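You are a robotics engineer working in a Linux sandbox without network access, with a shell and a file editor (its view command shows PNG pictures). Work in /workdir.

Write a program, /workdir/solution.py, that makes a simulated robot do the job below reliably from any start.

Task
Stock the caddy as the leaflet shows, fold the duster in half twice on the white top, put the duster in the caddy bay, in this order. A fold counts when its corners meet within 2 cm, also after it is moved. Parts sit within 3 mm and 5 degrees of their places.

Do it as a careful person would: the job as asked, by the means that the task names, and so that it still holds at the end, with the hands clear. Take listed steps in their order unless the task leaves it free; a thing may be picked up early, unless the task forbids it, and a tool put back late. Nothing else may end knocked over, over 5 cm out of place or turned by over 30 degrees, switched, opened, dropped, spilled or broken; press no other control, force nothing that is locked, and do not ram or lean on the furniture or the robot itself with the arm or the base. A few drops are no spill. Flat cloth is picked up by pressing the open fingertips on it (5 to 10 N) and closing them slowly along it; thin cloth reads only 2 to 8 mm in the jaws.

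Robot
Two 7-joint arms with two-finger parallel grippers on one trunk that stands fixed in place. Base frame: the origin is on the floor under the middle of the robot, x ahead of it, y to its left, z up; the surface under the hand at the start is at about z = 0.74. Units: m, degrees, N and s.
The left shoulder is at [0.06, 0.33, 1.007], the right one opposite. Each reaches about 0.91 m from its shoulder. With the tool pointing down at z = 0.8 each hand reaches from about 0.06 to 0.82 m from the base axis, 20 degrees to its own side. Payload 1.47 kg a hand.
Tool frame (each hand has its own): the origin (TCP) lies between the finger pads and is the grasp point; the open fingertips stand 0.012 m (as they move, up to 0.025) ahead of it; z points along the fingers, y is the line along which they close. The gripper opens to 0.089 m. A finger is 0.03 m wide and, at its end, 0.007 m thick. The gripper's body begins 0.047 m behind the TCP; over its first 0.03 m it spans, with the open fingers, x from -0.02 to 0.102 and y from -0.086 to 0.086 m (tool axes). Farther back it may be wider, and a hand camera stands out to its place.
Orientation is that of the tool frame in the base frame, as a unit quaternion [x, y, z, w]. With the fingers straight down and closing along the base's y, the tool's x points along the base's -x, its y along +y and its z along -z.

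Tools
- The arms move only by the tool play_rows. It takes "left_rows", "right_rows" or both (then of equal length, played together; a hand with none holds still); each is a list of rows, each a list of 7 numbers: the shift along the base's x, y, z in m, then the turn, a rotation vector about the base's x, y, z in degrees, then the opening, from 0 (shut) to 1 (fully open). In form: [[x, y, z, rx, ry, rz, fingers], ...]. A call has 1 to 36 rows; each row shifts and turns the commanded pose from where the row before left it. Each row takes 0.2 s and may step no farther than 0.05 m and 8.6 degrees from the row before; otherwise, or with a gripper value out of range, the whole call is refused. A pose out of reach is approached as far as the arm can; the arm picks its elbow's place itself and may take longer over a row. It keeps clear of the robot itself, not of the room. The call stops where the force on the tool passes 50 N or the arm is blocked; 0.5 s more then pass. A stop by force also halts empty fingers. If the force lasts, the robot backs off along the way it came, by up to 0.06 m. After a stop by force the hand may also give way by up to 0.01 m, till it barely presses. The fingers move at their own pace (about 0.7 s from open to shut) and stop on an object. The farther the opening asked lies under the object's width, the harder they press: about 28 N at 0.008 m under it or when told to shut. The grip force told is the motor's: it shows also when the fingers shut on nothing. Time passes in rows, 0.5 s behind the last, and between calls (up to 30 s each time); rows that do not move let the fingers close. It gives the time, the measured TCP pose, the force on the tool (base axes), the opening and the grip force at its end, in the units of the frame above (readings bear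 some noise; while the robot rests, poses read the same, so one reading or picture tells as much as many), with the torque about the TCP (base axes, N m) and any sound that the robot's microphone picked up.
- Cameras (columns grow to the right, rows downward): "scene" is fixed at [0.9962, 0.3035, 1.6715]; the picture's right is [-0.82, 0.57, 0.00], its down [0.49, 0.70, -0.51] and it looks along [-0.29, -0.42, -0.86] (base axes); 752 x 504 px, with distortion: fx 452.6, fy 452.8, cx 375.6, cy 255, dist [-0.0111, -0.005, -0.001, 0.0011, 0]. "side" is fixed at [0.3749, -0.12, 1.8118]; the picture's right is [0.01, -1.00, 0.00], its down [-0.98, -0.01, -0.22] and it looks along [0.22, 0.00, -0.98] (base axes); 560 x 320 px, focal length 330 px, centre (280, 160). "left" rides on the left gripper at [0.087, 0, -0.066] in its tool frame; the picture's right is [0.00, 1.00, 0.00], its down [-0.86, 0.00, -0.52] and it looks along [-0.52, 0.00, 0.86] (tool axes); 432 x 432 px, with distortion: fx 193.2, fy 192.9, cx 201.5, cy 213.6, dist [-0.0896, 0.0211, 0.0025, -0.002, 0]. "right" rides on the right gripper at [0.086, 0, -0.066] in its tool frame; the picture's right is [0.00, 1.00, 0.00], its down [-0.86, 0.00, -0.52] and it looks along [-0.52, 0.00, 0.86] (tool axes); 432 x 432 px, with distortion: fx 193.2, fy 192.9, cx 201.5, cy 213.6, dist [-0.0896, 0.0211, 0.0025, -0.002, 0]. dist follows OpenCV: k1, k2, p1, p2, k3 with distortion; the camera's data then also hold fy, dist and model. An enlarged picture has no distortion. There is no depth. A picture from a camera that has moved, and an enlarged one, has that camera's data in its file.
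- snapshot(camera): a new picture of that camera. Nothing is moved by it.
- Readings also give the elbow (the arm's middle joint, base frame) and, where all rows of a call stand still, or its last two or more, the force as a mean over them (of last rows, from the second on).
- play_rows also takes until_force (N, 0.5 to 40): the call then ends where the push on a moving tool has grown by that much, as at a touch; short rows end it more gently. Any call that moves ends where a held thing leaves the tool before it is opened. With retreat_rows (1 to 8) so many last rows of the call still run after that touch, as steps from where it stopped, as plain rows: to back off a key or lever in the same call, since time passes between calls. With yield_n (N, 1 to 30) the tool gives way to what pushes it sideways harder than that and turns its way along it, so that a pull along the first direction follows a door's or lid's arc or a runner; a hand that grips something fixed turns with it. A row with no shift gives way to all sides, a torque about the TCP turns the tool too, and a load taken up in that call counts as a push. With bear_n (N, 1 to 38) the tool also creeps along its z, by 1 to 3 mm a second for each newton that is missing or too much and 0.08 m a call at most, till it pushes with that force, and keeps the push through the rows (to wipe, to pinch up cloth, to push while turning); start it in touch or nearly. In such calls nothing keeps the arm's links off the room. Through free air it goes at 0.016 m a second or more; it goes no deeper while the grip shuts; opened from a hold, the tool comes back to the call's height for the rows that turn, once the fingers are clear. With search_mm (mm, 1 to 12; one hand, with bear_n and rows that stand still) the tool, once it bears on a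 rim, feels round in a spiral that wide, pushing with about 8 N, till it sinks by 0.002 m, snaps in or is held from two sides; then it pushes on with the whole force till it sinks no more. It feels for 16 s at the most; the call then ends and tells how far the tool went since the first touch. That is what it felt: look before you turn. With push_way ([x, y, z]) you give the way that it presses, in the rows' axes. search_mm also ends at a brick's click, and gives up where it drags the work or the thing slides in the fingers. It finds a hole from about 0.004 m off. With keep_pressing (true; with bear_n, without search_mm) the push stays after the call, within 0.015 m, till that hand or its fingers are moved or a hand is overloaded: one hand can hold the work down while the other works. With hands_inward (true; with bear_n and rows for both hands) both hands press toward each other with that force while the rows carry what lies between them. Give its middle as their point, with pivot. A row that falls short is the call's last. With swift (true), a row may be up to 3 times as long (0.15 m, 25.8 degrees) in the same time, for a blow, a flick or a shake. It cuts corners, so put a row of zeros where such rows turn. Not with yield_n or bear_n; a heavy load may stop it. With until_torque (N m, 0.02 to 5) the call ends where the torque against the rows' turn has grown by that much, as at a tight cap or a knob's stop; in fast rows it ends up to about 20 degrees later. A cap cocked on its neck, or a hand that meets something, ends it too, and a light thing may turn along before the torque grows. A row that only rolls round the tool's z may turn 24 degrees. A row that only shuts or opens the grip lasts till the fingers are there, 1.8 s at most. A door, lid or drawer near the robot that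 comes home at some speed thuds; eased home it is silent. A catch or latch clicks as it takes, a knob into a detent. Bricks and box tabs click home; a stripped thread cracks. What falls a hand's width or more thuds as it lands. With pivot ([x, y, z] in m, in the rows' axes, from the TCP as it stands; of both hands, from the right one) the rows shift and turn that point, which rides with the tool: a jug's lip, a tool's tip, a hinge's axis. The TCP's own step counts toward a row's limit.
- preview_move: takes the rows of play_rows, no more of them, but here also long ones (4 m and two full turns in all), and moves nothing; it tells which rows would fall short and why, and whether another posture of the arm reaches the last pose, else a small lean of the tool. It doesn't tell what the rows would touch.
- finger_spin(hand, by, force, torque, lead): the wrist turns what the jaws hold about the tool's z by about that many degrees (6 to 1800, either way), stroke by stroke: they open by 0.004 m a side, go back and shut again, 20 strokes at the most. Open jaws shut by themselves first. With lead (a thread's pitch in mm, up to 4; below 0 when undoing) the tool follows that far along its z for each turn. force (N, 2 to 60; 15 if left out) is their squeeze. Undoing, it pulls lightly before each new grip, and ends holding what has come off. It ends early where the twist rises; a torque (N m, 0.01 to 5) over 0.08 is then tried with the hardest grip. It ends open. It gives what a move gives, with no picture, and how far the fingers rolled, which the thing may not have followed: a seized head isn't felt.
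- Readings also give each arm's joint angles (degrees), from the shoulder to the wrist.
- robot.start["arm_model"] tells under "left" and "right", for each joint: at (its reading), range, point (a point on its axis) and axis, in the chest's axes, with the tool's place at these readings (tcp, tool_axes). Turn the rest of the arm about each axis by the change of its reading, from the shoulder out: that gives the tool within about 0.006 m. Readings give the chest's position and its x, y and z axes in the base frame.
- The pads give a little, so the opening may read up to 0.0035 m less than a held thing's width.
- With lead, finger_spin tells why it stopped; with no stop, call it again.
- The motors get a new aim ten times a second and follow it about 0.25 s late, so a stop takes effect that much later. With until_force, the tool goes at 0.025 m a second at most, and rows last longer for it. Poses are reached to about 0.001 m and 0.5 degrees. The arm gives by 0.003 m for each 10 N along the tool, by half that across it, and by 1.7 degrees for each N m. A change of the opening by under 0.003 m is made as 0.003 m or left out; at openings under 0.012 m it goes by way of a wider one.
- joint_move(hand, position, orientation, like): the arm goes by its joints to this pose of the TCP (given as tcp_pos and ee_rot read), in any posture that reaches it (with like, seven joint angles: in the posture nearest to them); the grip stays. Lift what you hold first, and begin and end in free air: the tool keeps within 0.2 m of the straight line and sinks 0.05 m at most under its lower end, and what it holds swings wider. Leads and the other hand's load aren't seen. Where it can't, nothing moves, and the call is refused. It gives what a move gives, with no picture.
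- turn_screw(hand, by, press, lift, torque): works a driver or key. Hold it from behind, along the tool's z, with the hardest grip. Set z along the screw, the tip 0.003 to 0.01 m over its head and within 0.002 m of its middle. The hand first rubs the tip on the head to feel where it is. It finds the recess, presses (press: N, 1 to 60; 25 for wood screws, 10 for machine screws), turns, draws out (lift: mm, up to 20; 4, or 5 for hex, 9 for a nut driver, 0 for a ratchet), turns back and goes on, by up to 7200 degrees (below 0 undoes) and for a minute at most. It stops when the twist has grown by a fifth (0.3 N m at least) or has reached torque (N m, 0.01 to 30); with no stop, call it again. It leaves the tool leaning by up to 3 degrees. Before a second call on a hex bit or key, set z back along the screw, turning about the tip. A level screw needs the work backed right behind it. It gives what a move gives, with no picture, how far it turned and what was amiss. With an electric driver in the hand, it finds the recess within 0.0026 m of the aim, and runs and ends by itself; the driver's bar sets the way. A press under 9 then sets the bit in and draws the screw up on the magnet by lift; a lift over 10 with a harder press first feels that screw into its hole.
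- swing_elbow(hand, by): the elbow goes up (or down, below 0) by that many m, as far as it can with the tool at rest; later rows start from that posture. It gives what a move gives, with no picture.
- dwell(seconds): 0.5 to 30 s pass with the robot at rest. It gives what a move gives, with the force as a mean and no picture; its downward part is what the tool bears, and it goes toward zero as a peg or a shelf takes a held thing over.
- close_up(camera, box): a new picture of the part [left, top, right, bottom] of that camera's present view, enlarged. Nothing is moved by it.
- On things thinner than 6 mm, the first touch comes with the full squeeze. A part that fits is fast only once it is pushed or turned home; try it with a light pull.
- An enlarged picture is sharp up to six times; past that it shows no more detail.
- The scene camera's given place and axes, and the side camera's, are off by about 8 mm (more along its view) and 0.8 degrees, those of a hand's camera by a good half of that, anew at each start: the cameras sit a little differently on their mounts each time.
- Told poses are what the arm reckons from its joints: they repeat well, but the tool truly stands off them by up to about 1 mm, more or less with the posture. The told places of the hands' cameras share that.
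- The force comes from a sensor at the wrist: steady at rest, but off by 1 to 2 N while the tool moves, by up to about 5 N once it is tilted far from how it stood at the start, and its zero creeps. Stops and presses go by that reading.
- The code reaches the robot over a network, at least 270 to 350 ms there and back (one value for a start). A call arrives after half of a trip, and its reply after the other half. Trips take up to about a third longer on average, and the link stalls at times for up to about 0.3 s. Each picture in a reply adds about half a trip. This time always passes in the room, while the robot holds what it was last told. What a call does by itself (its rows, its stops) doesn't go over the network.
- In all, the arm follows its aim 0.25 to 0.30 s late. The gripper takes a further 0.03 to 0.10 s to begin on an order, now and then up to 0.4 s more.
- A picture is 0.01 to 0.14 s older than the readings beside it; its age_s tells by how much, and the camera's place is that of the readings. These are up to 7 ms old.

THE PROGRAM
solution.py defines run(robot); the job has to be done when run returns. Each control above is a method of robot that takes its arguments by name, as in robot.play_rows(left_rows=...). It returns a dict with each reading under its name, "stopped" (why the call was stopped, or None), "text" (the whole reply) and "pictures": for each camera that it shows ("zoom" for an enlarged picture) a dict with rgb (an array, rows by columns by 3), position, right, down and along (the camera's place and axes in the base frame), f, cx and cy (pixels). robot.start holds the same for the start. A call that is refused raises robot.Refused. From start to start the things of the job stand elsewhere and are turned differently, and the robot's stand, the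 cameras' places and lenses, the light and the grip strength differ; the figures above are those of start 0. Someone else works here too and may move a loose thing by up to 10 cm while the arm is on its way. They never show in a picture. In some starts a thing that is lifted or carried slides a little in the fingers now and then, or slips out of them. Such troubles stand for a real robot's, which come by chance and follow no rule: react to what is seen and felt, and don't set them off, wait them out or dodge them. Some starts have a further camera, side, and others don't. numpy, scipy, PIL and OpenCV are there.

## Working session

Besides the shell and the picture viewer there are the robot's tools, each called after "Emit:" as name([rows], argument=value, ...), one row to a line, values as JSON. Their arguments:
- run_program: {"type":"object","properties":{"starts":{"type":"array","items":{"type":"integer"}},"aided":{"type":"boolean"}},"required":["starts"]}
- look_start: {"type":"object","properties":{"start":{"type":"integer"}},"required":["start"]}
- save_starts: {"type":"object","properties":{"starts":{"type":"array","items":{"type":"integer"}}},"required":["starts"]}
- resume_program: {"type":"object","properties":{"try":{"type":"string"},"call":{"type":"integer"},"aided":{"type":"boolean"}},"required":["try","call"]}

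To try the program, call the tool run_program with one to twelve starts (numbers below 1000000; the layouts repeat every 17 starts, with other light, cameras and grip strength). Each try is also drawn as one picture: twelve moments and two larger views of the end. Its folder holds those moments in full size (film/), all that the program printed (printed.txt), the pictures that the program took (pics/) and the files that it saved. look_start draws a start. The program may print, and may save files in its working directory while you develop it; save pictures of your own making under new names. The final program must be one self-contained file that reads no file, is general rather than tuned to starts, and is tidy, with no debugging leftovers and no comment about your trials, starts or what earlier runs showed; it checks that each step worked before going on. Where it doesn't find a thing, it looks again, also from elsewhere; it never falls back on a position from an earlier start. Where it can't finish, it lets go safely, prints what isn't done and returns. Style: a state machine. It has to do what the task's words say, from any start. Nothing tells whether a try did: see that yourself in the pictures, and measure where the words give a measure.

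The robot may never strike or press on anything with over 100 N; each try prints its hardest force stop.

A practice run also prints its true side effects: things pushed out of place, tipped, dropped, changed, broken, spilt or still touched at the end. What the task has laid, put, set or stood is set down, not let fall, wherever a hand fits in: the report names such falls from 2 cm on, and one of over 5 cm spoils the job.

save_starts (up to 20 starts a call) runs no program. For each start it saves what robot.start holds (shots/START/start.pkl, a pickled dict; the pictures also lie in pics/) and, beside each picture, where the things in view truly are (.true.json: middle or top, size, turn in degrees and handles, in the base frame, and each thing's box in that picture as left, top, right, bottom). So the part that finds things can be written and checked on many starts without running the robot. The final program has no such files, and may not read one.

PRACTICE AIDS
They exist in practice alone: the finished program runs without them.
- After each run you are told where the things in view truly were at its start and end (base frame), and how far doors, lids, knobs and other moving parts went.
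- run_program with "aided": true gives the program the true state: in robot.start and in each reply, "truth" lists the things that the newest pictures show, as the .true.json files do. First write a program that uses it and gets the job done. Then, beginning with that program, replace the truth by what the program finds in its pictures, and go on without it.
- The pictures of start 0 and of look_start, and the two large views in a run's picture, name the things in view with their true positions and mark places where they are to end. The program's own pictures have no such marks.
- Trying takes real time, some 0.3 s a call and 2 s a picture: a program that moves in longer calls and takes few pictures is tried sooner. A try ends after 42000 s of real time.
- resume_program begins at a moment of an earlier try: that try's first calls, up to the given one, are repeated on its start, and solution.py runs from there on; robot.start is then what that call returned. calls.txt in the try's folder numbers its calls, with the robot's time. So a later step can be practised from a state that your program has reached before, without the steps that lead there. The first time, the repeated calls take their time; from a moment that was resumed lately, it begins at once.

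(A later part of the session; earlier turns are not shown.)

```bash
cd /workdir/dev; cat main.py; cat x23.py; cat r1.py res.py dbg.py
```

```text
# ---------------------------------------------------------------- the job

class State(enum.Enum):
    FIND_CADDY = enum.auto()
    STOCK = enum.auto()
    CHECK_STOCK = enum.auto()
    OPEN_OUT = enum.auto()
    FOLD_ONCE = enum.auto()
    FOLD_TWICE = enum.auto()
    STOW = enum.auto()
    CHECK_BAY = enum.auto()
    DONE = enum.auto()


STOCKING = (State.FIND_CADDY, State.STOCK, State.CHECK_STOCK)
PLACES = [(kind, index) for kind in KINDS for index in kind.seats]


class Job:
    """The state machine. Each state looks whether the step before has worked, acts, and names the next state."""

    SETBACKS, OPENINGS = 24, 80
    WHOLE, FLAP, OVERHANG = SQUARE - 0.014, 0.048, 0.034

    def __init__(self, robot):
        self.rig = Rig(robot)
        self.bench = Bench(self.rig)
        self.stocker, self.folder = Stocker(self.bench), None
        self.state = State.FIND_CADDY
        self.setbacks, self.openings, self.repeats, self.lays, self.by_edge = 0, 0, 0, 0, False

    def run(self):
        while self.state is not State.DONE and self.setbacks < self.SETBACKS and self.openings < self.OPENINGS:
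            note("STATE", self.state.name, self.rig.state["time_s"])
            try:
                following = getattr(self, self.state.name.lower())()
            except (Trouble, self.rig.robot.Refused) as trouble:
                print(f"{self.state.name}: {trouble}")
                note("TROUBLE", trouble)
                self.setbacks += 5 if isinstance(trouble, Blocked) else 1
                following = self.recover()
            self.repeats = self.repeats + 1 if following is self.state else 0
            self.state = following
        self.finish()

    def recover(self):
        """Frees the hands after a step that failed, and names the state to go on from."""
        with contextlib.suppress(Trouble, self.rig.robot.Refused):
            self.free_hands()
            if self.state in STOCKING and self.bench.front:
                self.bench.relocate_caddy()
                self.bench.survey(False)
        if self.state in STOCKING or not (self.folder.disturbed or self.repeats > 1):
            return self.state
        return State.OPEN_OUT

    def free_hands(self):
        if self.folder:
            self.folder.put_down()
        elif self.stocker.holds():
            self.stocker.put_aside()
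        elif self.stocker.held:
            self.stocker.let_go()

    def finish(self):
        with contextlib.suppress(Trouble, self.rig.robot.Refused):
            self.free_hands()
            for side in SIDES:
                self.bench.rise(side, 0.14)
                self.bench.park(side)
        missing = len(PLACES) - len(self.bench.seated)
        if missing:
            print(f"Not done: {missing} of the caddy's places are not stocked.")
        if self.state is not State.DONE:
            print("Not done: the duster is not folded twice and in the bay.")
        elif not missing:
            print("Done: the caddy is stocked and the duster lies folded in its bay.")

    def find_caddy(self):
        self.bench.find_caddy()
        self.bench.calibrate()
        self.bench.survey(False)
        return State.STOCK

    def stock(self):
        empty = [place for place in PLACES if place not in self.bench.seated]
        if not empty:
            return State.CHECK_STOCK
        kind, index = empty[0]
        part = self.stocker.choose(kind)
        if part is None:
            self.setbacks += 3
            self.bench.survey(True)
        elif not part.lying and self.stocker.pick(part):
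            self.stocker.place(index)
        else:
            self.setbacks += 0.5
            if part.lying:
                self.stocker.right(part)
            self.bench.survey(False)
        return State.STOCK

    def check_stock(self):
        self.stocker.check()
        if len(self.bench.seated) < len(PLACES):
            self.setbacks += 1
            self.bench.survey(True)
            return State.STOCK
        self.folder, self.setbacks = Folder(self.bench), 0
        return State.OPEN_OUT

    def look(self, thickness=0.003):
        self.folder.disturbed = False
        return self.folder.look(thickness)

    def open_out(self, outline=None):
        """Lays the duster out by a whole edge if one lies free, else by two of its tips."""
        folder, outline = self.folder, outline or self.look()
        self.openings, self.lays = self.openings + 1, self.lays + 1
        share, whim = outline.area / SQUARE ** 2, min(0.02 * self.openings, 0.2)
        edges = [edge for edge in outline.full_edges() if (edge.length > self.WHOLE and edge.inward[0] > 0) or not self.by_edge]
        edges = sorted(edges, key=lambda edge: (edge.length < self.WHOLE, edge.middle[0])) if share > 0.57 and self.lays < 6 else []
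        self.by_edge = False
        for spots in filter(None, (folder.edge_spots(outline, edge, self.FLAP, 0.016) for edge in edges)):
            note("BY EDGE")
            folder.pinch(outline, spots, 0.044)
            folder.lay_flat(0.0, SQUARE - self.FLAP - 0.015)
            self.by_edge = True
            return State.FOLD_ONCE
        outline = folder.look_closer(outline)
        spots = share > 0.45 and self.lays < 2 and folder.pair_spots(outline, whim)
        if spots:
            note("BY PAIR")
            folder.pinch(outline, spots, 0.046, flat=False)
        else:
            note("BY DRAW")
            self.lays = 0
            side = folder.draw_out(outline, whim)
            if side == folder.main or not folder.take_second_tip(whim, self.repeats % 4 == 3):
                folder.release([side], 0.05)
                return State.OPEN_OUT
        folder.lay_flat(0.1, 0.29)
        return State.FOLD_ONCE

    def fold_once(self):
        folder, outline = self.folder, self.look()
        for edge in outline.full_edges():
            spans = np.array([outline.span(edge.middle + depth * edge.inward, edge.along) for depth in (0.02, 0.1, 0.17, 0.21)])
            note("edge", bearing_of(edge.inward), edge.length, spans.round(3).tolist())
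            spots = folder.edge_spots(outline, edge, SQUARE / 2, 0.013)
            square = edge.length > self.WHOLE and outline.crisp(edge) and np.abs(np.abs(spans) - SQUARE / 2).max() < 0.018
            if spots and self.by_edge and edge.inward[0] > 0.95 and square:
                self.by_edge = False
                folder.pinch(outline, spots, 0.044)
                folder.fold(0.03)
                return State.FOLD_TWICE
        return self.open_out(outline)

    def folded(self, outline, width, droop=0.0):
        """The outline's box if it is that of a neatly folded duster of this width, else None."""
        box = outline.box()
        note("box", box.middle[:2], box.yaw, box.size, box.outer, box.lack)
        excess = box.outer - [SQUARE / 2, width]
        return box if excess.max() < 0.02 and (box.size - [SQUARE / 2 - droop, width]).min() > -0.009 and box.lack < 0.02 else None

    def fold_twice(self):
        folder, outline = self.folder, self.look()
        box = self.folded(outline, SQUARE)
        spots = box and box.size[0] < SQUARE / 2 + 0.006 and folder.cross_spots(box)
        if not spots:
            return self.open_out(outline)
        if not self.corners_meet(box, (-1, 1), (-1, -1)):
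            return self.open_out(outline)
        folder.pinch_both_layers(outline, spots)
        folder.fold(-0.05)
        return State.STOW

    def stow(self):
        """Slides the open edges out over the top's edge, takes the duster by them and lays it in the bay."""
        folder, outline = self.folder, self.look(0.006)
        box = self.folded(outline, SQUARE / 2, 0.012)
        if not box or self.repeats > 5:
            return self.open_out(outline)
        if not self.repeats and not self.corners_meet(box, (-1, 1)):
            return self.open_out(outline)
        goal = folder.place(SQUARE / 2 + 0.003 - self.OVERHANG - box.size[0] / 2, -0.04, 0.0)
        shift = goal - at_height(box.middle, self.bench.top)
        twist = folder.square_on - box.yaw
        if abs(shift[0]) > 0.005 or abs(shift[1]) > 0.03 or abs(twist) > 4:
            folder.shove(outline, box, box.yaw, twist, shift)
            return State.STOW
        folder.lay_in_bay(folder.take_overhang(box))
        return State.CHECK_BAY

    def check_bay(self):
        outline = self.look(Caddy.FLOOR + 0.006)
        box = self.folded(outline, SQUARE / 2, 0.01)
        if box and self.bench.caddy.in_bay(outline.rim, -0.003).all() and self.corners_meet(box, (-1, 1)):
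            return State.DONE
        return self.open_out(outline)


def run(robot):
    Job(robot).run()

def shot(rig, tag, cam='scene'):
    p = rig.robot.start['pictures'].get(cam) or SCENE
    q = (np.array([0.56, 0.06, 0.79]) - SCENE['position']); z = q @ SCENE['along']
    u, v = SCENE['cx'] + SCENE['f'] * (q @ SCENE['right']) / z, SCENE['cy'] + SCENE['f'] * (q @ SCENE['down']) / z
    h = SCENE['f'] * 0.23 / z; H, W = SCENE['rgb'].shape[:2]
    u, v = np.clip(u, h, W - h), np.clip(v, h, H - h)
    rig.call('close_up', camera='scene', box=[int(u - h), int(v - h), int(u + h), int(v + h)])
    c = own(); D = sorted(round(1e3 * math.dist(p, q)) for p, q in itertools.combinations(c, 2))
    note('SHOT', DBG['pic'], tag, D, np.round(1e3 * (c - [0.4965, 0, 0.74])).astype(int).tolist())
def fold(self, aside, depth, tag):
    rig, pair, yaw = self.rig, Pair(self.rig), self.square_on
    pair.half -= 0.001
    lifted = at_height(pair.middle - 0.03 * heading(yaw), self.bench.top + 0.185)
    across = abs(pair.yaw - yaw) > 45
    pair.carry((pair.middle + 0.03 * UP, pair.yaw, 0), (lifted, pair.yaw, 0 if across else 20), speed=0.08)
    if across: pair.carry((self.place(0.03, aside, 0.185), yaw, 20), speed=0.08, spin=25)
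    pair.carry((self.place(-0.035, aside, 0.18), yaw, 20), (self.place(-0.04, aside, 0.1), yaw, 10), speed=0.08, spin=25)
    shot(self.rig, tag + ' hang')
    end = self.place(depth, aside, 0.013)
    lean = next((l for l in range(-25, 20, 5) if min(self.rig.slack(s, *pair.pose(s, end + 0.01 * UP, yaw, l)) for s in SIDES) > 0.005), 20)
    note('lean', lean)
    pair.carry((self.place(0.035, aside, 0.05), yaw, lean / 2), (self.place(depth - 0.007, aside, 0.022), yaw, lean), (end, yaw, lean), speed=0.07)
    rig.move(**{side: [(None, None, 0.03)] for side in SIDES}, least=4)
    rig.move(**{side: [(rig.pos(side) + 0.03 * UP + 0.012 * heading(yaw),), (rig.pos(side) + 0.09 * UP,)] for side in SIDES}, speed=0.06)
    for side in SIDES: self.bench.park(side)
    self.seen_at = end[1]
    shot(self.rig, tag + ' laid')
Folder.fold = fold
def quarter(self, outline, box):
    rig, near, far = self.rig, self.other, self.main
    way = heading(box.yaw)
    crest = box.middle + (box.size[0] / 2 - INSET) * way
    rim = crest - (SQUARE / 2 - INSET) * way
    note('rim', self.bench.inland(rim), box.size)
    spots = {far: self.reach(far, crest, box.yaw, (0, 4, 8, 12, 16, 20)),
             near: self.reach(near, rim + max(0.018, 0.013 - self.bench.inland(rim)) * way, box.yaw + 174 * self.out, (-25,))}
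    gaps = {far: 0.044, near: GAP}
    for side in spots: self.hover(side, spots[side], gaps[side])
    self.disturbed = True
    def pinch(side):
        tcp, axes = self.touch_pose(*spots[side], gaps[side])
        rig.go(side, (tcp + 0.008 * UP, axes), speed=0.1)
        rig.go(side, (None,), least=3, bear_n=FORCE, push_way=DOWN)
        rig.go(side, (None, None, 0.0), least=5, settle=2, bear_n=FORCE, push_way=DOWN)
        note('gaps', [1e3 * rig.gap(side)])
        return rig.gap(side) > TWO_LAYERS
    note('spot', spots)
    for side in spots:
        pinch(side)
        rig.go(side, (rig.pos(side) + 0.008 * UP,), settle=4)
        note('gaps', [1e3 * rig.gap(side)])
        if side == far: shot(rig, 'f2 far')
    shot(rig, 'f2 held')
    self.fold(-0.04, DEPTH2, 'f2')
Folder.quarter = quarter
GAP, FORCE, DEPTH1, DEPTH2, INSET = 0.046, 8, 0.16, 0.16, 0.013
def fold_once(self):
    folder, outline = self.folder, self.look()
    for edge in outline.full_edges():
        spots = folder.edge_spots(outline, edge, SQUARE / 2, 0.013)
        if spots and edge.inward[0] > 0.95:
            folder.pinch(outline, spots, 0.044)
            folder.fold(0.03, DEPTH1, 'f1')
            return State.FOLD_TWICE
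    return State.DONE
def fold_twice(self):
    outline = self.look()
    self.folded(outline, SQUARE)
    self.folder.quarter(outline, outline.box())
    return State.STOW
def stow(self):
    outline = self.look(0.006)
    self.folded(outline, SQUARE / 2)
    return State.DONE
Job.fold_once, Job.fold_twice, Job.stow = fold_once, fold_twice, stow
Job.recover = lambda self: State.DONE
_resumed = resumed
TIMES = {508: (31, 249), 1367: (31, 557), 454: (32, 232), 518: (33, 262), 968: (33, 429), 496: (35, 240), 1118: (39, 458), 0: (32, 255)}
def resumed(robot, start):
    global SCENE
    t = robot.start['time_s']
    k = min(TIMES, key=lambda k: abs(k - t))
    if abs(k - t) < 3: start, DBG['first'] = '045_start%d' % TIMES[k][0], TIMES[k][1]
    SCENE = pickle.load(open(f'/workdir/runs/{start}/start.pkl', 'rb'))['pictures']['scene']
    return _resumed(robot, start)

_note = note
def note(*a):
    if a and a[0] in ('lifted', 'hanging', 'over bay', 'stretched', 'outline', 'tail') and DBG.get('truth'):
        rig = DBG['rig']
        if a[0] in ('lifted', 'hanging', 'over bay', 'stretched'):
            rig.call('snapshot', camera='scene')
        d = duster()
        if d:
            c = np.array(d['own_corners']); D = sorted(round(1e3 * math.dist(p, q)) for p, q in itertools.combinations(c, 2))
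            a = a + ('TRUE', D) + (np.round(1e3 * (c - [0.4965, 0, 0.74])).astype(int).tolist(),)
    _note(*a)
_init = Folder.__init__
def init(self, bench):
    _init(self, bench); self.dice = np.random.default_rng(int(bench.rig.lens['right']['rgb'].sum()) + int(bench.rig.state['time_s']))
Folder.__init__ = init
import random
def variant(name, values):
    v = random.SystemRandom().choice(values); note('VARIANT', name, v); return v
def corners_meet(self, box, *corners):
    f = self.folder
    for ahead, aside in corners:
        a, b = ahead * heading(box.yaw), aside * f.out * heading(box.yaw + 90)
        corner = box.middle + a * box.size[0] / 2 + b * box.size[1] / 2
        for way, steep in ((a + b, 54), (a + b, 34)):
            try:
                f.corner_view(corner, bearing_of(way), steep)
                note('CORNER', self.state.name, corner[:2].round(4).tolist(), round(bearing_of(a + b), 1), round(bearing_of(way)), steep)
            except Trouble as t:
                note('cornerfail', t)
    f.bench.park(f.other); f.bench.park(f.main)
    return True
Job.corners_meet = corners_meet
_check_bay = Job.check_bay
def check_bay(self):
    nxt = _check_bay(self)
    if nxt is State.DONE:
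        note('SUCCESS'); print('in bay', self.rig.state['time_s'])
        if AGAIN and self.openings < self.OPENINGS - 3: self.lays = 9; return State.OPEN_OUT
    return nxt
Job.check_bay = check_bay
_check_stock = Job.check_stock
def check_stock(self):
    nxt = _check_stock(self)
    return State.DONE if nxt is State.OPEN_OUT and AGAIN < 0 else nxt
Job.check_stock = check_stock
def run(robot):
    import glob
    job = Job.__new__(Job)
    if robot.start.get('time_s', 0) > 1:
        start, first, state = RESUME
        DBG['first'] = first
        rig, b = resumed(robot, start); DBG['cloth'] = False; DBG['rig'] = rig
        b.front = (0.4965, 0.0)
        job.rig, job.bench, job.stocker, job.folder = rig, b, Stocker(b), Folder(b)
        job.state = State[state]; job.setbacks = job.openings = job.repeats = job.lays = 0; job.by_edge = False
    else:
        pickle.dump(dict(robot.start), open('start.pkl', 'wb'))
        job = Job(robot)
    job.OPENINGS = LIMIT
    try:
        job.run()
    except Exception:
        note(traceback.format_exc()); print('CRASH')

def resumed(robot, start=3):
    class R: pass
    old = isinstance(start, int)
    R.start = pickle.load(open(f'/workdir/shots/{start}/start.pkl' if old else f'/workdir/runs/{start}/start.pkl', 'rb'))
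    rig = Rig(R); rig.robot = robot; rig.state.update(robot.start)
    for s in SIDES: rig.asked[s] = rig.gap(s) if rig.gap(s) > 0.015 else 0.0
    b = Bench(rig)
    d = f'/workdir/runs/041_start{start}' if old else f'/workdir/runs/{start}'
    m = [x for x in (pickle.load(open(f, 'rb')) for f in sorted(glob.glob(d + '/c/m*.pkl'))[-6:]) if x['side'] == 'right'][-1]
    rig.mount['right'], rig.white['right'] = m['mount'], m['white']
    b.caddy = Caddy([0.857, -0.375, 0.768], 0.0); b.front = (0.5, 0.0)
    b.seated = {(k, i) for k in KINDS for i in k.seats}
    DBG['cloth'] = True; DBG['truth'] = robot.start.get('truth'); DBG['call'] = DBG.get('first', 188)
    return rig, b
import glob
def own():
    return np.array(duster()['own_corners'])
def pinch(rig, side, xy, yaw, lean=0, gap=0.05, top=0.74):
    ax = tool_axes(yaw, lean)
    rig.travel(side, at_height(xy, top + 0.10), ax, gap, 0.93)
    rig.go(side, (at_height(xy, top + 0.04),))
    rig.go(side, (at_height(xy, top + 0.005),), until_force=4)
    rig.go(side, (None, None, 0.0), least=8, bear_n=6)
def side_look(rig, side, target, yaw, dist=0.4, lean=110):
    rig.travel(side, *aim_pose(np.array(target), dist, yaw, lean), None, 0.95)
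    return rig.look(side)
def fwd(axes, deg): return turn([0, -deg, 0]) @ axes
def touch_tcp(xy, ax, gap, top=0.74):
    tip = tip_length(gap)
    lean = abs(ax[2, 0])
    off = ax @ [-0.014 * np.sign(ax[2, 0]) * min(1, lean / 0.2), 0, tip]
    return at_height(xy, top) - off
def pinch2(rig, gap=0.04, rows=6, force=6, **spots):
    goal = {s: (touch_tcp(xy, ax, gap), ax) for s, (xy, ax) in spots.items()}
    for s, (p, ax) in goal.items():
        rig.travel(s, p + 0.07 * UP, ax, gap, 0.93)
    for s, (p, ax) in goal.items():
        rig.go(s, (p + 0.012 * UP,))
        rig.go(s, (p - 0.01 * UP,), until_force=4)
        rig.go(s, (None, None, 0.0), least=rows, bear_n=force, push_way=[0, 0, -1])
        rig.grip(s, 0.0)
        rig.go(s, (rig.pos(s) + 0.006 * UP,))
def top_view(rig, b, side='right', at=(0.67, 0.0)):
    rig.travel(side, *eye_pose([at[0] - 0.03, at[1], 1.08], 0), FULL_GAP, 0.95); rig.look(side, around([at[0], at[1], 0.74], 0.27))
def pinch3(rig, side, corner, along, across, ax, gap=0.028, inset=0.008, depth=0.016, rows=5, force=6):
    """closes along `along` (pointing into the cloth); inner finger stays."""
    lean = abs(ax[2, 0]) > 0.05
    mid = corner + (inset + gap / 2) * along + across * (depth - (0.006 if lean else 0.015))
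    p = touch_tcp(mid, ax, gap)
    rig.travel(side, p + 0.07 * UP, ax, gap, 0.93)
    rig.go(side, (p + 0.012 * UP,))
    rig.go(side, (p - 0.01 * UP,), until_force=4)
    rig.go(side, (rig.pos(side) + along * gap / 2, None, 0.0), least=rows, bear_n=force, push_way=[0, 0, -1])
    rig.go(side, (rig.pos(side) + 0.008 * UP,), settle=2)
def dirs(i, j, k):
    c = own(); return c[i], unit(at_height(c[j] - c[i], 0)), unit(at_height(c[k] - c[i], 0))
def pinch4(rig, side, corner, along, across, ax, gap=0.036, inset=0.005, depth=0.022, force=6, keep=0.5):
    lean = abs(ax[2, 0]) > 0.05
    mid = corner + (inset + gap / 2) * along + across * (depth - (0.006 if lean else 0.015))
    p = touch_tcp(mid, ax, gap)
    rig.travel(side, p + 0.07 * UP, ax, gap, 0.93)
    rig.go(side, (p + 0.012 * UP,))
    rig.go(side, (p - 0.01 * UP,), until_force=4)
    rig.go(side, (rig.pos(side) + along * (gap - 0.013) * keep, None, 0.013), least=3, bear_n=force, push_way=[0, 0, -1])
    rig.go(side, (None, None, 0.0), bear_n=force, push_way=[0, 0, -1])
    rig.go(side, (rig.pos(side) + 0.008 * UP,))
def both(rig, y, *way, mid=0.03, **kw):
    return rig.move(left=[([x, mid + y, z], fwd(tool_axes(90, 0), l)) for x, z, l in way], right=[([x, mid - y, z], fwd(tool_axes(-90, 0), l)) for x, z, l in way], **kw)
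def pinch5(rig, gap=0.044, force=8, **spots):
    goal = {s: (touch_tcp(xy, ax, gap), ax) for s, (xy, ax) in spots.items()}
    for s, (p, ax) in goal.items():
        rig.travel(s, p + 0.07 * UP, ax, gap, 0.93)
    rig.move(**{s: [(p + 0.008 * UP, ax)] for s, (p, ax) in goal.items()}, speed=0.1)
    rig.move(**{s: [(None,)] for s in goal}, least=3, bear_n=force, push_way=[0, 0, -1])
    rig.move(**{s: [(None, None, 0.0)] for s in goal}, least=5, bear_n=force, push_way=[0, 0, -1])
    rig.move(**{s: [(rig.pos(s) + 0.008 * UP,)] for s in goal}, settle=2)
def pair(mid, psi, half, lean=0, sl=0, sr=0):
    e = heading(psi + 90); F = turn(-lean * e); mid = np.array(mid, float)
    return (mid + half * e, F @ tool_axes(psi + 90, sl)), (mid - half * e, F @ tool_axes(psi - 90, sr))
def duo(rig, *poses, **kw):
    return rig.move(left=[p[0] for p in poses], right=[p[1] for p in poses], **kw)
def release(rig, gap=0.04, sides=SIDES):
    rig.move(**{s: [(None, None, gap)] for s in sides}, least=4)
    rig.move(**{s: [(rig.pos(s) + 0.08 * UP,)] for s in sides})
def tips(mid, psi, half, lean=0, sl=0, sr=0):
    return tuple((p - 0.022 * a[:, 2], a) for p, a in pair(mid, psi, half, lean, sl, sr))
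def gaps(rig, tag, psi=0, cam='scene'):
    rig.call('snapshot', camera=cam); c = own(); B = np.array([heading(psi), heading(psi + 90), UP])
    note('GAP', tag, np.round(1e3 * B @ (c[0] - c[1])).astype(int), np.round(1e3 * B @ (c[3] - c[2])).astype(int), np.round(c.mean(0), 3), round(1e3 * math.dist(c[0], c[3])), round(1e3 * math.dist(c[1], c[2])))
def prev(rig, tag, **goal):
    rows = {s + '_rows': [[*map(float, p - rig.pos(s)), *map(float, turn_between(rig.axes(s), a)), 0.5]] for s, (p, a) in goal.items()}
    try: t = rig.robot.preview_move(**rows)['text']
    except Exception as e: t = 'REF ' + str(e)
    DBG['call'] += 1
    note('PREV', tag, t[:230].replace('\n', ' '))
def four(rig, tag, cam='scene', box=None):
    rig.call('close_up', camera=cam, box=box) if box else rig.call('snapshot', camera=cam)
    c = own(); m = c.mean(0)
    note('FOUR', tag, np.round(m, 3), np.round(1e3 * (c - m)).astype(int).tolist(), 'max', round(1e3 * max(math.dist(a, b) for a in c for b in c)), duster()['lies_open'])
def back_off(rig, sides=SIDES, gap=0.02):
    rig.move(**{s: [(None, None, gap)] for s in sides}, least=3)
    rig.move(**{s: [(rig.pos(s) - 0.06 * rig.axes(s)[:, 2],), (rig.pos(s) - 0.06 * rig.axes(s)[:, 2] + 0.06 * UP,)] for s in sides}, speed=0.08)


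import pickle, os, traceback
np.set_printoptions(precision=4, suppress=True, linewidth=250)
T0 = time.time()
LOG = open('log.txt', 'a')
DBG = dict(pic=0, call=0, truth=None, rig=None)
def note(*a):
    print('  #', *[round(float(x), 4) if isinstance(x, (float, np.floating)) else x for x in a], file=LOG, flush=True)
def duster():
    for t in DBG['truth'] or []:
        if t['name'] == 'duster':
            return t
_call, _look = Rig.call, Rig.look
def call(self, name, **kw):
    DBG['rig'] = self
    try:
        r = _call(self, name, **kw)
    except Exception as e:
        print('REFUSED', name, e, file=LOG, flush=True); DBG['call'] += 1
        raise
    DBG['call'] += 1
    if r.get('truth'): DBG['truth'] = r['truth']
    if r.get('pictures'):
        DBG['pic'] = DBG['call']
        p = dict(list(r['pictures'].values())[0]); os.makedirs('c', exist_ok=True)
        cv2.imwrite('c/%03d.png' % DBG['pic'], p.pop('rgb')[:, :, ::-1], [cv2.IMWRITE_PNG_COMPRESSION, 1]); pickle.dump(p, open('c/%03d.pkl' % DBG['pic'], 'wb'))
    else:
        s = self.state
        hs = [h for h in SIDES if h + '_rows' in kw or kw.get('hand') == h] or SIDES
        ex = [l[:170] for l in r['text'].split('\n') if not l.startswith(('time_s', 'left_', 'right_', 'chest', 'stops so far')) and 'joints allow' not in l and 'changed by as much' not in l]
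        print(DBG['call'], name[:5], 't%s/%.0f' % (s['time_s'], time.time() - T0), *['|%s%s F%s g%.1f/%.0f J%s' % (h[0], self.pos(h), self.force(h), 1e3 * self.gap(h), s[h + '_grasp_force'], np.round(s[h + '_joint angles']).astype(int).tolist()) for h in hs], 'TOUCH' if 'changed by as much' in r['text'] else '', ex or '', file=LOG, flush=True)
    return r
def look(self, side, at=None):
    v = _look(self, side, at)
    pickle.dump(dict(gap=v.gap, white=v.white, mount=self.mount[side], side=side, truth=DBG['truth'], state={k: x for k, x in self.state.items() if k not in ('pictures', 'arm_model', 'text')}), open('c/m%03d.pkl' % DBG['pic'], 'wb'))
    d = duster()
    print(DBG['call'], 'pic', side, (d['own_corners'], d['lies_open']) if d and DBG.get('cloth') else '', file=LOG, flush=True)
    return v
Rig.call, Rig.look = call, look
def scene(rig, cam='scene', box=None):
    rig.call('close_up', camera=cam, box=box) if box else rig.call('snapshot', camera=cam)
    d = duster()
    print(DBG['call'], 'pic', cam, (d['own_corners'], d['lies_open']) if d else '', file=LOG, flush=True)
```

```bash
cd /workdir/dev; cat base.py rig.py cloth.py
```

```text
import collections
import contextlib
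import enum
import functools
import itertools
import math
import time

import cv2
import numpy as np
from scipy import ndimage, optimize
from scipy.spatial.transform import Rotation

UP = np.array([0.0, 0.0, 1.0])
DOWN = [0.0, 0.0, -1.0]
FULL_GAP = 0.0889
SIDES = ("left", "right")
OUTWARD = {"left": 1, "right": -1}
LEAN = 30.0


def unit(v):
    v = np.asarray(v, float)
    return v / max(np.linalg.norm(v), 1e-12)


def heading(yaw):
    return np.array([math.cos(math.radians(yaw)), math.sin(math.radians(yaw)), 0.0])


def bearing_of(v):
    return math.degrees(math.atan2(v[1], v[0]))


def wrap(angle, period=360.0):
    return (angle + period / 2) % period - period / 2


def at_height(p, z):
    return np.array([p[0], p[1], z], float)


def turn(rotvec_deg):
    return Rotation.from_rotvec(rotvec_deg, degrees=True).as_matrix()


def turn_between(a, b):
    return Rotation.from_matrix(b @ a.T).as_rotvec(degrees=True)


def tool_axes(yaw, lean=0.0, roll=0.0):
    """Tool axes with the camera on the side of `yaw` and the fingers leaning that way by `lean`."""
    h, t = heading(yaw), math.radians(lean)
    z = math.sin(t) * h - math.cos(t) * UP
    x = math.cos(t) * h + math.sin(t) * UP
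    return turn(h * roll) @ np.column_stack([x, np.cross(z, x), z])


def tip_length(gap):
    """How far the fingertips stand ahead of the TCP at this opening."""
    return 0.012 + math.sqrt(0.055 ** 2 - (gap / 2 - 0.009) ** 2) - 0.042


# ---------------------------------------------------------------- the robot

SHORT = "fell short"


class Trouble(Exception):
    """A step did not work out."""


class Slip(Trouble):
    """What the fingers held has left them."""


class Blocked(Trouble):
    """An arm has met something in the room."""


class Rig:
    """The two arms and their cameras, moved by poses instead of rows."""

    def __init__(self, robot):
        self.robot = robot
        self.state = dict(robot.start)
        self.asked = {s: FULL_GAP for s in SIDES}
        self.lens = {s: dict(robot.start["pictures"][s]) for s in SIDES}
        self.white = {s: None for s in SIDES}
        self.mount = {s: np.zeros(6) for s in SIDES}
        self.model = robot.start["arm_model"]
        self.chest = np.array(robot.start["chest position"]), np.array(robot.start["chest axes"]).T
        self.shoulder = {s: self.chest[0] + self.chest[1] @ self.model[s]["point"][0] for s in SIDES}
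        self.camera_at = {s: self.camera_place(s) for s in SIDES}
        self.bias = {s: tool_pose(self.lens[s], self.camera_at[s])[0] - self.state[s + "_tcp_pos"] for s in SIDES}

    def camera_place(self, side):
        """Where a camera sits on its tool. A small mismatch is the pose reading's own offset, a large one the camera's."""
        tcp, axes = tool_pose(self.lens[side])
        off = (tcp - self.state[side + "_tcp_pos"]) @ axes @ CAMERA_AXES
        return CAMERA_AT + CAMERA_AXES @ np.where(np.abs(off) > 0.002, off, 0.0)

    def call(self, name, **arguments):
        reply = getattr(self.robot, name)(**arguments)
        self.state.update(reply)
        if "blocked" in (reply["stopped"] or "") and ("leant" in reply["text"] or name == "joint_move"):
            raise Blocked("an arm was blocked")
        return reply

    def pos(self, side):
        return self.bias[side] + self.state[side + "_tcp_pos"]

    def axes(self, side):
        return Rotation.from_quat(self.state[side + "_ee_rot"]).as_matrix()

    def force(self, side):
        return np.array(self.state[side + "_force"], float)

    def gap(self, side):
        return self.state[side + "_finger_gap"]

    def azimuth(self, side, point):
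        return bearing_of(np.asarray(point)[:2] - self.shoulder[side][:2])

    def slack(self, side, tcp, axes):
        """By how much the arm is longer than this pose needs."""
        wrist = tcp - 0.247 * axes[:, 2] - self.shoulder[side]
        along = wrist @ axes[:, 2]
        return 0.646 - math.hypot(np.linalg.norm(wrist - along * axes[:, 2]) - 0.076, along)

    def move(self, speed=0.22, spin=40.0, least=1, settle=0, left=None, right=None, **options):
        """Plays straight legs through (position, axes, gap) waypoints; None keeps a value. Gives why it stopped."""
        legs, goals = {}, {}
        for side, way in (("left", left), ("right", right)):
            if way is not None:
                poses = [(self.pos(side), self.axes(side), self.asked[side])]
                for point in way:
                    point = tuple(point) + (None,) * (3 - len(point))
                    poses.append(tuple(old if new is None else new for old, new in zip(poses[-1], point)))
                goals[side] = poses[-1]
                legs[side] = [(np.asarray(b[0], float) - a[0], turn_between(a[1], b[1]), a[2], b[2])
                              for a, b in zip(poses, poses[1:])]
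        counts = [max(least, *(math.ceil(max(np.linalg.norm(shift) / speed, np.linalg.norm(twist) / spin) / 0.2)
                               for shift, twist, _, _ in both)) for both in zip(*legs.values())]
        holding = any(self.gap(s) - self.asked[s] > 0.0018 and goals[s][2] <= self.asked[s] + 1e-6 for s in goals)
        rows = {}
        for side, way in legs.items():
            rows[side] = [[*map(float, shift / n), *map(float, twist / n),
                           float(np.clip((a + (b - a) * (i + 1) / n) / FULL_GAP, 0, 1))]
                          for (shift, twist, a, b), n in zip(way, counts) for i in range(n)]
            rows[side] += [[0.0] * 6 + rows[side][-1][6:]] * settle
        for i in range(0, sum(counts) + settle, 36):
            reply = self.call("play_rows", **{s + "_rows": r[i:i + 36] for s, r in rows.items()}, **options)
            for side in rows:
                self.asked[side] = rows[side][i:i + 36][-1][6] * FULL_GAP
            if "left the tool" in (reply["stopped"] or ""):
                if holding:
                    raise Slip("something slipped out of the fingers")
                return self.move(speed, spin, least, settle, **{s: [goal] for s, goal in goals.items()}, **options)
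            if reply["stopped"]:
                return reply["stopped"]
        for side, (tcp, axes, _) in goals.items():
            off = np.linalg.norm(self.pos(side) - tcp), np.linalg.norm(turn_between(self.axes(side), axes))
            if "bear_n" not in options and (off[0] > 0.005 or off[1] > 2.5):
                return SHORT
        return None

    def go(self, side, *way, **options):
        return self.move(**{side: way}, **options)

    def grip(self, side, gap, rows=1):
        return self.go(side, (None, None, gap), least=rows, settle=1)

    def pose_at(self, side, joints):
        """The tool's pose at these joint angles."""
        model = self.model[side]
        tcp, axes = np.array(model["tcp"]), np.array(model["tool_axes"]).T
        for point, axis, angle, told in list(zip(model["point"], model["axis"], joints, model["at"]))[::-1]:
            twist = turn(np.multiply(axis, angle - told))
            tcp, axes = point + twist @ (tcp - point), twist @ axes
        return self.chest[0] + self.chest[1] @ tcp, self.chest[1] @ axes

    def swing(self, side, tcp, axes, like=None):
        """Goes to a pose in free air by the joints; unless told how, it ends with the elbow up.

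        An elbow that leans back and outward is first drawn in, so that it sweeps no room beside the robot."""
        joints = self.state[side + "_joint angles"]
        legs = [(tcp, axes, like or [35 - OUTWARD[side] * self.azimuth(side, tcp), 15, -40, 115, 25, 45, -15])]
        if joints[1] < -10 and joints[0] > 50:
            upright = [joints[0] / 2, 0, joints[2] / 2, 100, 0, 75, joints[6]]
            legs.insert(0, (*self.pose_at(side, upright), upright))
        for position, turned, posture in legs:
            try:
                self.call("joint_move", hand=side, position=[float(v) for v in position], like=posture,
                          orientation=Rotation.from_matrix(turned).as_quat().tolist())
            except self.robot.Refused:
                self.go(side, (position, turned))

    def flipped(self, side):
        """Whether the wrist or the shoulder has gone over backward, which shortens the arm's reach."""
        joints = self.state[side + "_joint angles"]
        return joints[5] < 0 or abs(joints[4]) > 140 or (joints[1] < 0 and abs(joints[2]) > 110)

    def travel(self, side, tcp, axes, gap, safe):
        """A straight move through free air; an awkward posture is first mended at the height `safe`."""
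        if not self.flipped(side):
            stopped = self.go(side, (tcp, axes, gap))
            if stopped and (stopped != SHORT or "other arm" in self.state["text"]):
                raise Trouble("the hand's way was not free")
            if not stopped and not self.flipped(side):
                return
        here = self.pos(side)
        self.go(side, (at_height(here, max(here[2], safe)),))
        self.swing(side, at_height(tcp, max(tcp[2], safe)), axes)
        if self.go(side, (tcp, axes, gap)):
            raise Trouble("a pose was not reached")

    def look(self, side, at=None):
        """A picture by a hand's camera, enlarged to just hold the points `at`."""
        if at is None:
            picture = self.call("snapshot", camera=side)["pictures"][side]
        else:
            R = self.axes(side)
            right, down, along = (R @ CAMERA_AXES).T
            lens = dict(self.lens[side], position=self.pos(side) + R @ self.camera_at[side], right=right, down=down, along=along)
            size = np.array(lens["rgb"].shape[1::-1])
            px = np.clip(View(lens, 0.0, np.ones(3), self.mount[side]).project(np.reshape(at, (-1, 3))), 0, size)
            half = np.clip(np.ptp(px, axis=0).max() / 2 + 4, size.min() / 12, size.min() * 0.4)
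            middle = np.clip((px.min(0) + px.max(0)) / 2, half, size - half)
            box = [int(v) for v in (*(middle - half), *(middle + half))]
            picture = self.call("close_up", camera=side, box=box)["pictures"]["zoom"]
        view = View(picture, self.gap(side), self.white[side], self.mount[side])
        self.white[side] = view.white
        tcp, axes = tool_pose(picture, self.camera_at[side])
        self.state[side + "_tcp_pos"] = tcp - self.bias[side]
        self.state[side + "_ee_rot"] = Rotation.from_matrix(axes).as_quat()
        return view


def eye_pose(eye, yaw, lean=LEAN):
    """The tool pose that puts the camera at `eye`."""
    axes = tool_axes(yaw, lean)
    return np.asarray(eye, float) - axes @ CAMERA_AT, axes


def aim_pose(target, distance, yaw, lean=LEAN):
    """The tool pose that shows `target` a little above the picture's middle, clear of the fingers."""
    camera = tool_axes(yaw, lean) @ CAMERA_AXES
    return eye_pose(target - distance * unit(camera[:, 2] - 0.25 * camera[:, 1]), yaw, lean)


def around(point, radius):
    return np.asarray(point, float) + radius * spokes(8)


@functools.lru_cache(None)
def hand_points(gap):
    """Points on the fingers, their links, the gripper's body and the camera, in the tool's axes."""
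    tip = tip_length(gap)
    profile = [(0, 0), (0.007, 0), (0.007, 0.012), (0.013, 0.013), (0.013, 0.026), (0.015, 0.04), (0.03, 0.055),
               (0.046, 0.07), (0, 0.02)]
    points = [(x, s * (gap / 2 + out), tip - back) for out, back in profile for s in (1, -1)
              for x in np.linspace(-0.015, 0.015, 5)]
    body = [(-0.024, -0.041, 0.05), (0.03, -0.041, 0.05), (0.102, -0.047, 0.025), (-0.06, -0.085, 0.04), (-0.06, -0.12, 0.04)]
    return np.array(points + [(x, y, z) for x, z, half in body for y in np.linspace(-half, half, 7)])


# ---------------------------------------------------------------- seeing the duster

SQUARE = 0.336

Edge = collections.namedtuple("Edge", "middle along inward length")
Tip = collections.namedtuple("Tip", "point way merit")
Box = collections.namedtuple("Box", "middle yaw size outer lack")


def is_yellow(view):
    return view.yellow > 0.17


class Outline:
    """The duster's silhouette on a level; its area is zero if the views do not show it."""

    def __init__(self, views, level):
        self.views, self.level, self.plan = views, level, Plan([0.3, -0.7], [1.1, 0.6], 0.002)
        cover, self.seen = self.plan.mean(views, level, is_yellow)
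        labels, _ = ndimage.label(cover > 0.5)
        sizes = np.bincount(labels.ravel())[1:] * self.plan.step ** 2
        self.area = sizes.max(initial=0.0) * (sizes.max(initial=0.0) > 0.005)
        if self.area:
            mask = ndimage.binary_fill_holes(labels == sizes.argmax() + 1)
            self.whole = bool(self.seen[ndimage.binary_dilation(mask, iterations=2)].all())
            self.middle = at_height(self.plan.xy[mask].mean(0), 0.0)
            inside, outside = ndimage.distance_transform_edt(mask), ndimage.distance_transform_edt(~mask)
            self.depths = ndimage.gaussian_filter(np.where(mask, inside - 0.5, 0.5 - outside), 0.7) * self.plan.step
            cells = max(cv2.findContours(mask.astype(np.uint8), cv2.RETR_EXTERNAL, cv2.CHAIN_APPROX_NONE)[0], key=len)
            self.rim = np.pad(self.plan.place(cells[:, 0, ::-1]), ((0, 0), (0, 1)))

    def depth(self, points):
        """How far points lie within the outline; below zero outside it."""
        points = np.asarray(points, float)
        return self.plan.read(self.depths, points.reshape(-1, 3)).reshape(points.shape[:-1])

    def span(self, point, way):
        """Where a line through the point first enters the outline and last leaves it."""
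        steps = np.arange(-0.4, 0.4, 0.0005)
        inside = steps[self.depth(point + steps[:, None] * way) > 0]
        return np.array([inside[0], inside[-1]]) if len(inside) else np.zeros(2)

    def vertices(self, tolerance):
        hull = cv2.convexHull(self.rim[:, :2].astype(np.float32))
        return np.pad(cv2.approxPolyDP(hull, tolerance, True)[:, 0].astype(float), ((0, 0), (0, 1)))

    def full_edges(self):
        """The straight stretches that are as long as a side of the duster and have square ends."""
        vertices = self.vertices(0.012)
        for a, b in zip(vertices, np.roll(vertices, 1, 0)):
            middle, along, half = (a + b) / 2, unit(b - a), math.dist(a, b) / 2
            if half < 0.1:
                continue
            for reach in (0.016, 0.009, 0.006):
                inward = np.cross(along, UP) * np.sign(np.cross(along, UP) @ (self.middle - middle))
                s, t = (self.rim - middle) @ along, (self.rim - middle) @ inward
                near = (np.abs(t) < reach) & (np.abs(s) < half - 0.012)
                if near.sum() > 20:
                    slope, offset = np.polyfit(s[near], t[near], 1)
                    middle, along = middle + offset * inward, unit(along + slope * inward)
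            middle = middle - inward * self.plan.step / 2
            first, second = (self.span(middle + d * inward, along) for d in (0.018, 0.048))
            ends = 1.6 * first - 0.6 * second
            edge = Edge(middle + ends.mean() * along, along, inward, ends[1] - ends[0])
            line = edge.middle + np.linspace(-0.45, 0.45, 30)[:, None] * edge.length * along
            if (abs(edge.length - SQUARE + 0.01) < 0.035 and np.abs(first - second).max() < 0.012
                    and np.abs(self.depth(line)).max() < 0.02):
                yield edge

    def crisp(self, edge):
        """Whether the outline fills both corners at the ends of an edge."""
        corners = edge.middle + np.outer((-0.5, 0.5), edge.along) * edge.length
        note("crisp", self.depth(corners).round(4))
        return self.depth(corners).min() > -0.009

    def box(self):
        """The rectangle that fits the outline, the size of the one that holds it all, and how far the rim falls short."""
        middle, _, yaw = cv2.minAreaRect(self.rim[:, :2].astype(np.float32) * 1000)

        def local(p):
            return (self.rim[:, :2] - p[:2]) @ turn([0, 0, p[2]])[:2, :2]

        start = np.array([*np.divide(middle, 1000), wrap(yaw, 90), 0, 0])
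        start[3:] = np.ptp(local(start), axis=0) / 2
        scale = np.array([0.001, 0.001, 0.5, 0.001, 0.001])
        fit, off = robust_fit(lambda p: (np.abs(local(p)) - p[3:]).max(1), start, scale, start, 30 * scale, 0.003)
        return Box(at_height(fit, 0.0), fit[2], 2 * fit[3:] + self.plan.step, 2 * start[3:] + self.plan.step, -off.min())

    def tips(self):
        """The points that stand out, each with the way it points and how much it looks like a free, flat corner."""
        light = np.log(self.plan.mean(self.views, self.level, lambda view: view.light)[0] + 0.02)
        creases = np.hypot(*np.gradient(ndimage.gaussian_filter(light, 0.7)))
        rings = self.rim[:, None, None] + np.array([0.016, 0.032, 0.05])[:, None, None] * spokes(48)
        inside = self.depth(rings) > 0
        shares = inside.mean(2)
        sharpness = ndimage.gaussian_filter1d(shares.mean(1), 1.0, mode="wrap")
        found = []
        for i in np.flatnonzero((sharpness == ndimage.minimum_filter1d(sharpness, 25, mode="wrap")) & (sharpness < 0.44)):
            away = np.linalg.norm(self.plan.xy - self.rim[i, :2], axis=-1)
            patch = (away < 0.06) & (self.depths > 0.006)
            if patch.sum() > 20 and self.seen[away < 0.012].all():
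                rough, stubby = np.sqrt(np.mean(creases[patch] ** 2)), max(0.135 - math.dist(self.rim[i], self.middle), 0)
                merit = 1 - 4 * np.abs(shares[i] - 0.25).mean() - 8 * rough - 10 * stubby
                found.append(Tip(self.rim[i], unit(self.rim[i] - rings[i][inside[i]].mean(0)), merit))
        return sorted(found, key=lambda tip: -tip.merit)

    def foothold(self, target, closing, gap, margin):
        """The place nearest to the target at which both open fingertips stand on the duster, or None."""
        places = Plan(target - 0.07, target + 0.07, 0.002).at(0.0).reshape(-1, 3)
        places = places[np.minimum(*(self.depth(places + s * gap * closing) for s in (0.5, -0.5))) > margin]
        return places[np.linalg.norm(places - target, axis=1).argmin()] if len(places) else None

    def agreement(self, view, place):
        """The share of the surroundings of a place in which a newer view shows the duster where this outline has it."""
        points = Plan(place - 0.09, place + 0.09, 0.004).at(self.level)
        depth = self.depth(points)
        telling = view.clear(points) & (np.abs(depth) > 0.008) & (np.abs(depth) < 0.035)
        same = (view.sample(is_yellow(view).astype(np.float32), points) > 0.5) == (depth > 0)
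        return same[telling].mean() if telling.any() else 1.0
```

```bash
cd /workdir/dev; cat f3.py ll rr; ls ../runs | tail -40 | tr '\n' ' '
```

```text
import sys,glob,re,numpy as np
for d in sorted(sum((glob.glob(f'/workdir/runs/{r}*') for r in sys.argv[1:]),[])):
    L=open(d+'/log.txt').read().split('\n')
    idx=[i for i,l in enumerate(L) if '# STATE' in l]+[len(L)]
    for a,b in zip(idx,idx[1:]):
        seg=L[a:b]
        if 'FOLD_TWICE' not in seg[0]: continue
        true=lambda l:(lambda m:eval(m.group(1)) if m else None)(re.search(r'TRUE (\[[^]]*\])',l))
        before=next((true(l) for l in seg if '# outline' in l),None)
        gaps=[round(1e3*eval(l.split('gaps')[1])[0],1) for l in seg if '# gaps' in l]
        pin=[re.sub(r'\s+',' ',l[9:]) for l in seg if '# pinch' in l][:1]
        box=next((re.sub(r'\s+',' ',l[7:]) for l in seg if '# box' in l),'')
        after=next((true(l) for l in L[b:] if '# outline' in l),None)
        call=next(l.split()[0] for l in seg if l[:1].isdigit())
        print(d[-2:],call,before and before[:2],gaps,'->',after and after[-1],box.replace('0.','.')[:62],[p.split()[-2] for p in pin],[l[16:26] for l in seg if 'TROUBLE' in l] or '','BOXREJ' if not pin and not any('TROUBLE' in l for l in seg) else '')
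#!/bin/bash
# compact log
cat $(ls -d /workdir/runs/$1 /workdir/runs/$1* 2>/dev/null | head -1)/log.txt | sed -E 's/ J\[[^]]*\]//g; s/ +/ /g; s/(\.[0-9]{3})[0-9]+/\1/g; s/play_ t/t/; s/\], \[/][/g; s/\b0\././g; s/, /,/g' | grep -E "${2:-.}" | cut -c1-${3:-190}
#!/bin/bash
# rr N cols px: report on run N
cd /workdir/dev; python3 shots.py ${2:-6} ${3:-260} $1; ./ll $1 "SHOT|gaps|spot|moved|TROUB|rror|lean|rim|box|short|VARI" 200
045_start40 045_start41 046_start30 046_start36 046_start38 046_start40 046_start41 047_start36 047_start37 047_start38 047_start40 048_start31 049_start31 050_start31 051_start31 052_start31 053_start31 054_start31 055_start32 056_start33 057_start35 058_start32 059_start39 060_start33 061_start32 062_start32 063_start32 064_start32 065_start42 065_start43 065_start44 065_start45 065_start46 065_start47 065_start48 065_start49 065_start50 065_start51 065_start52 065_start53 
```

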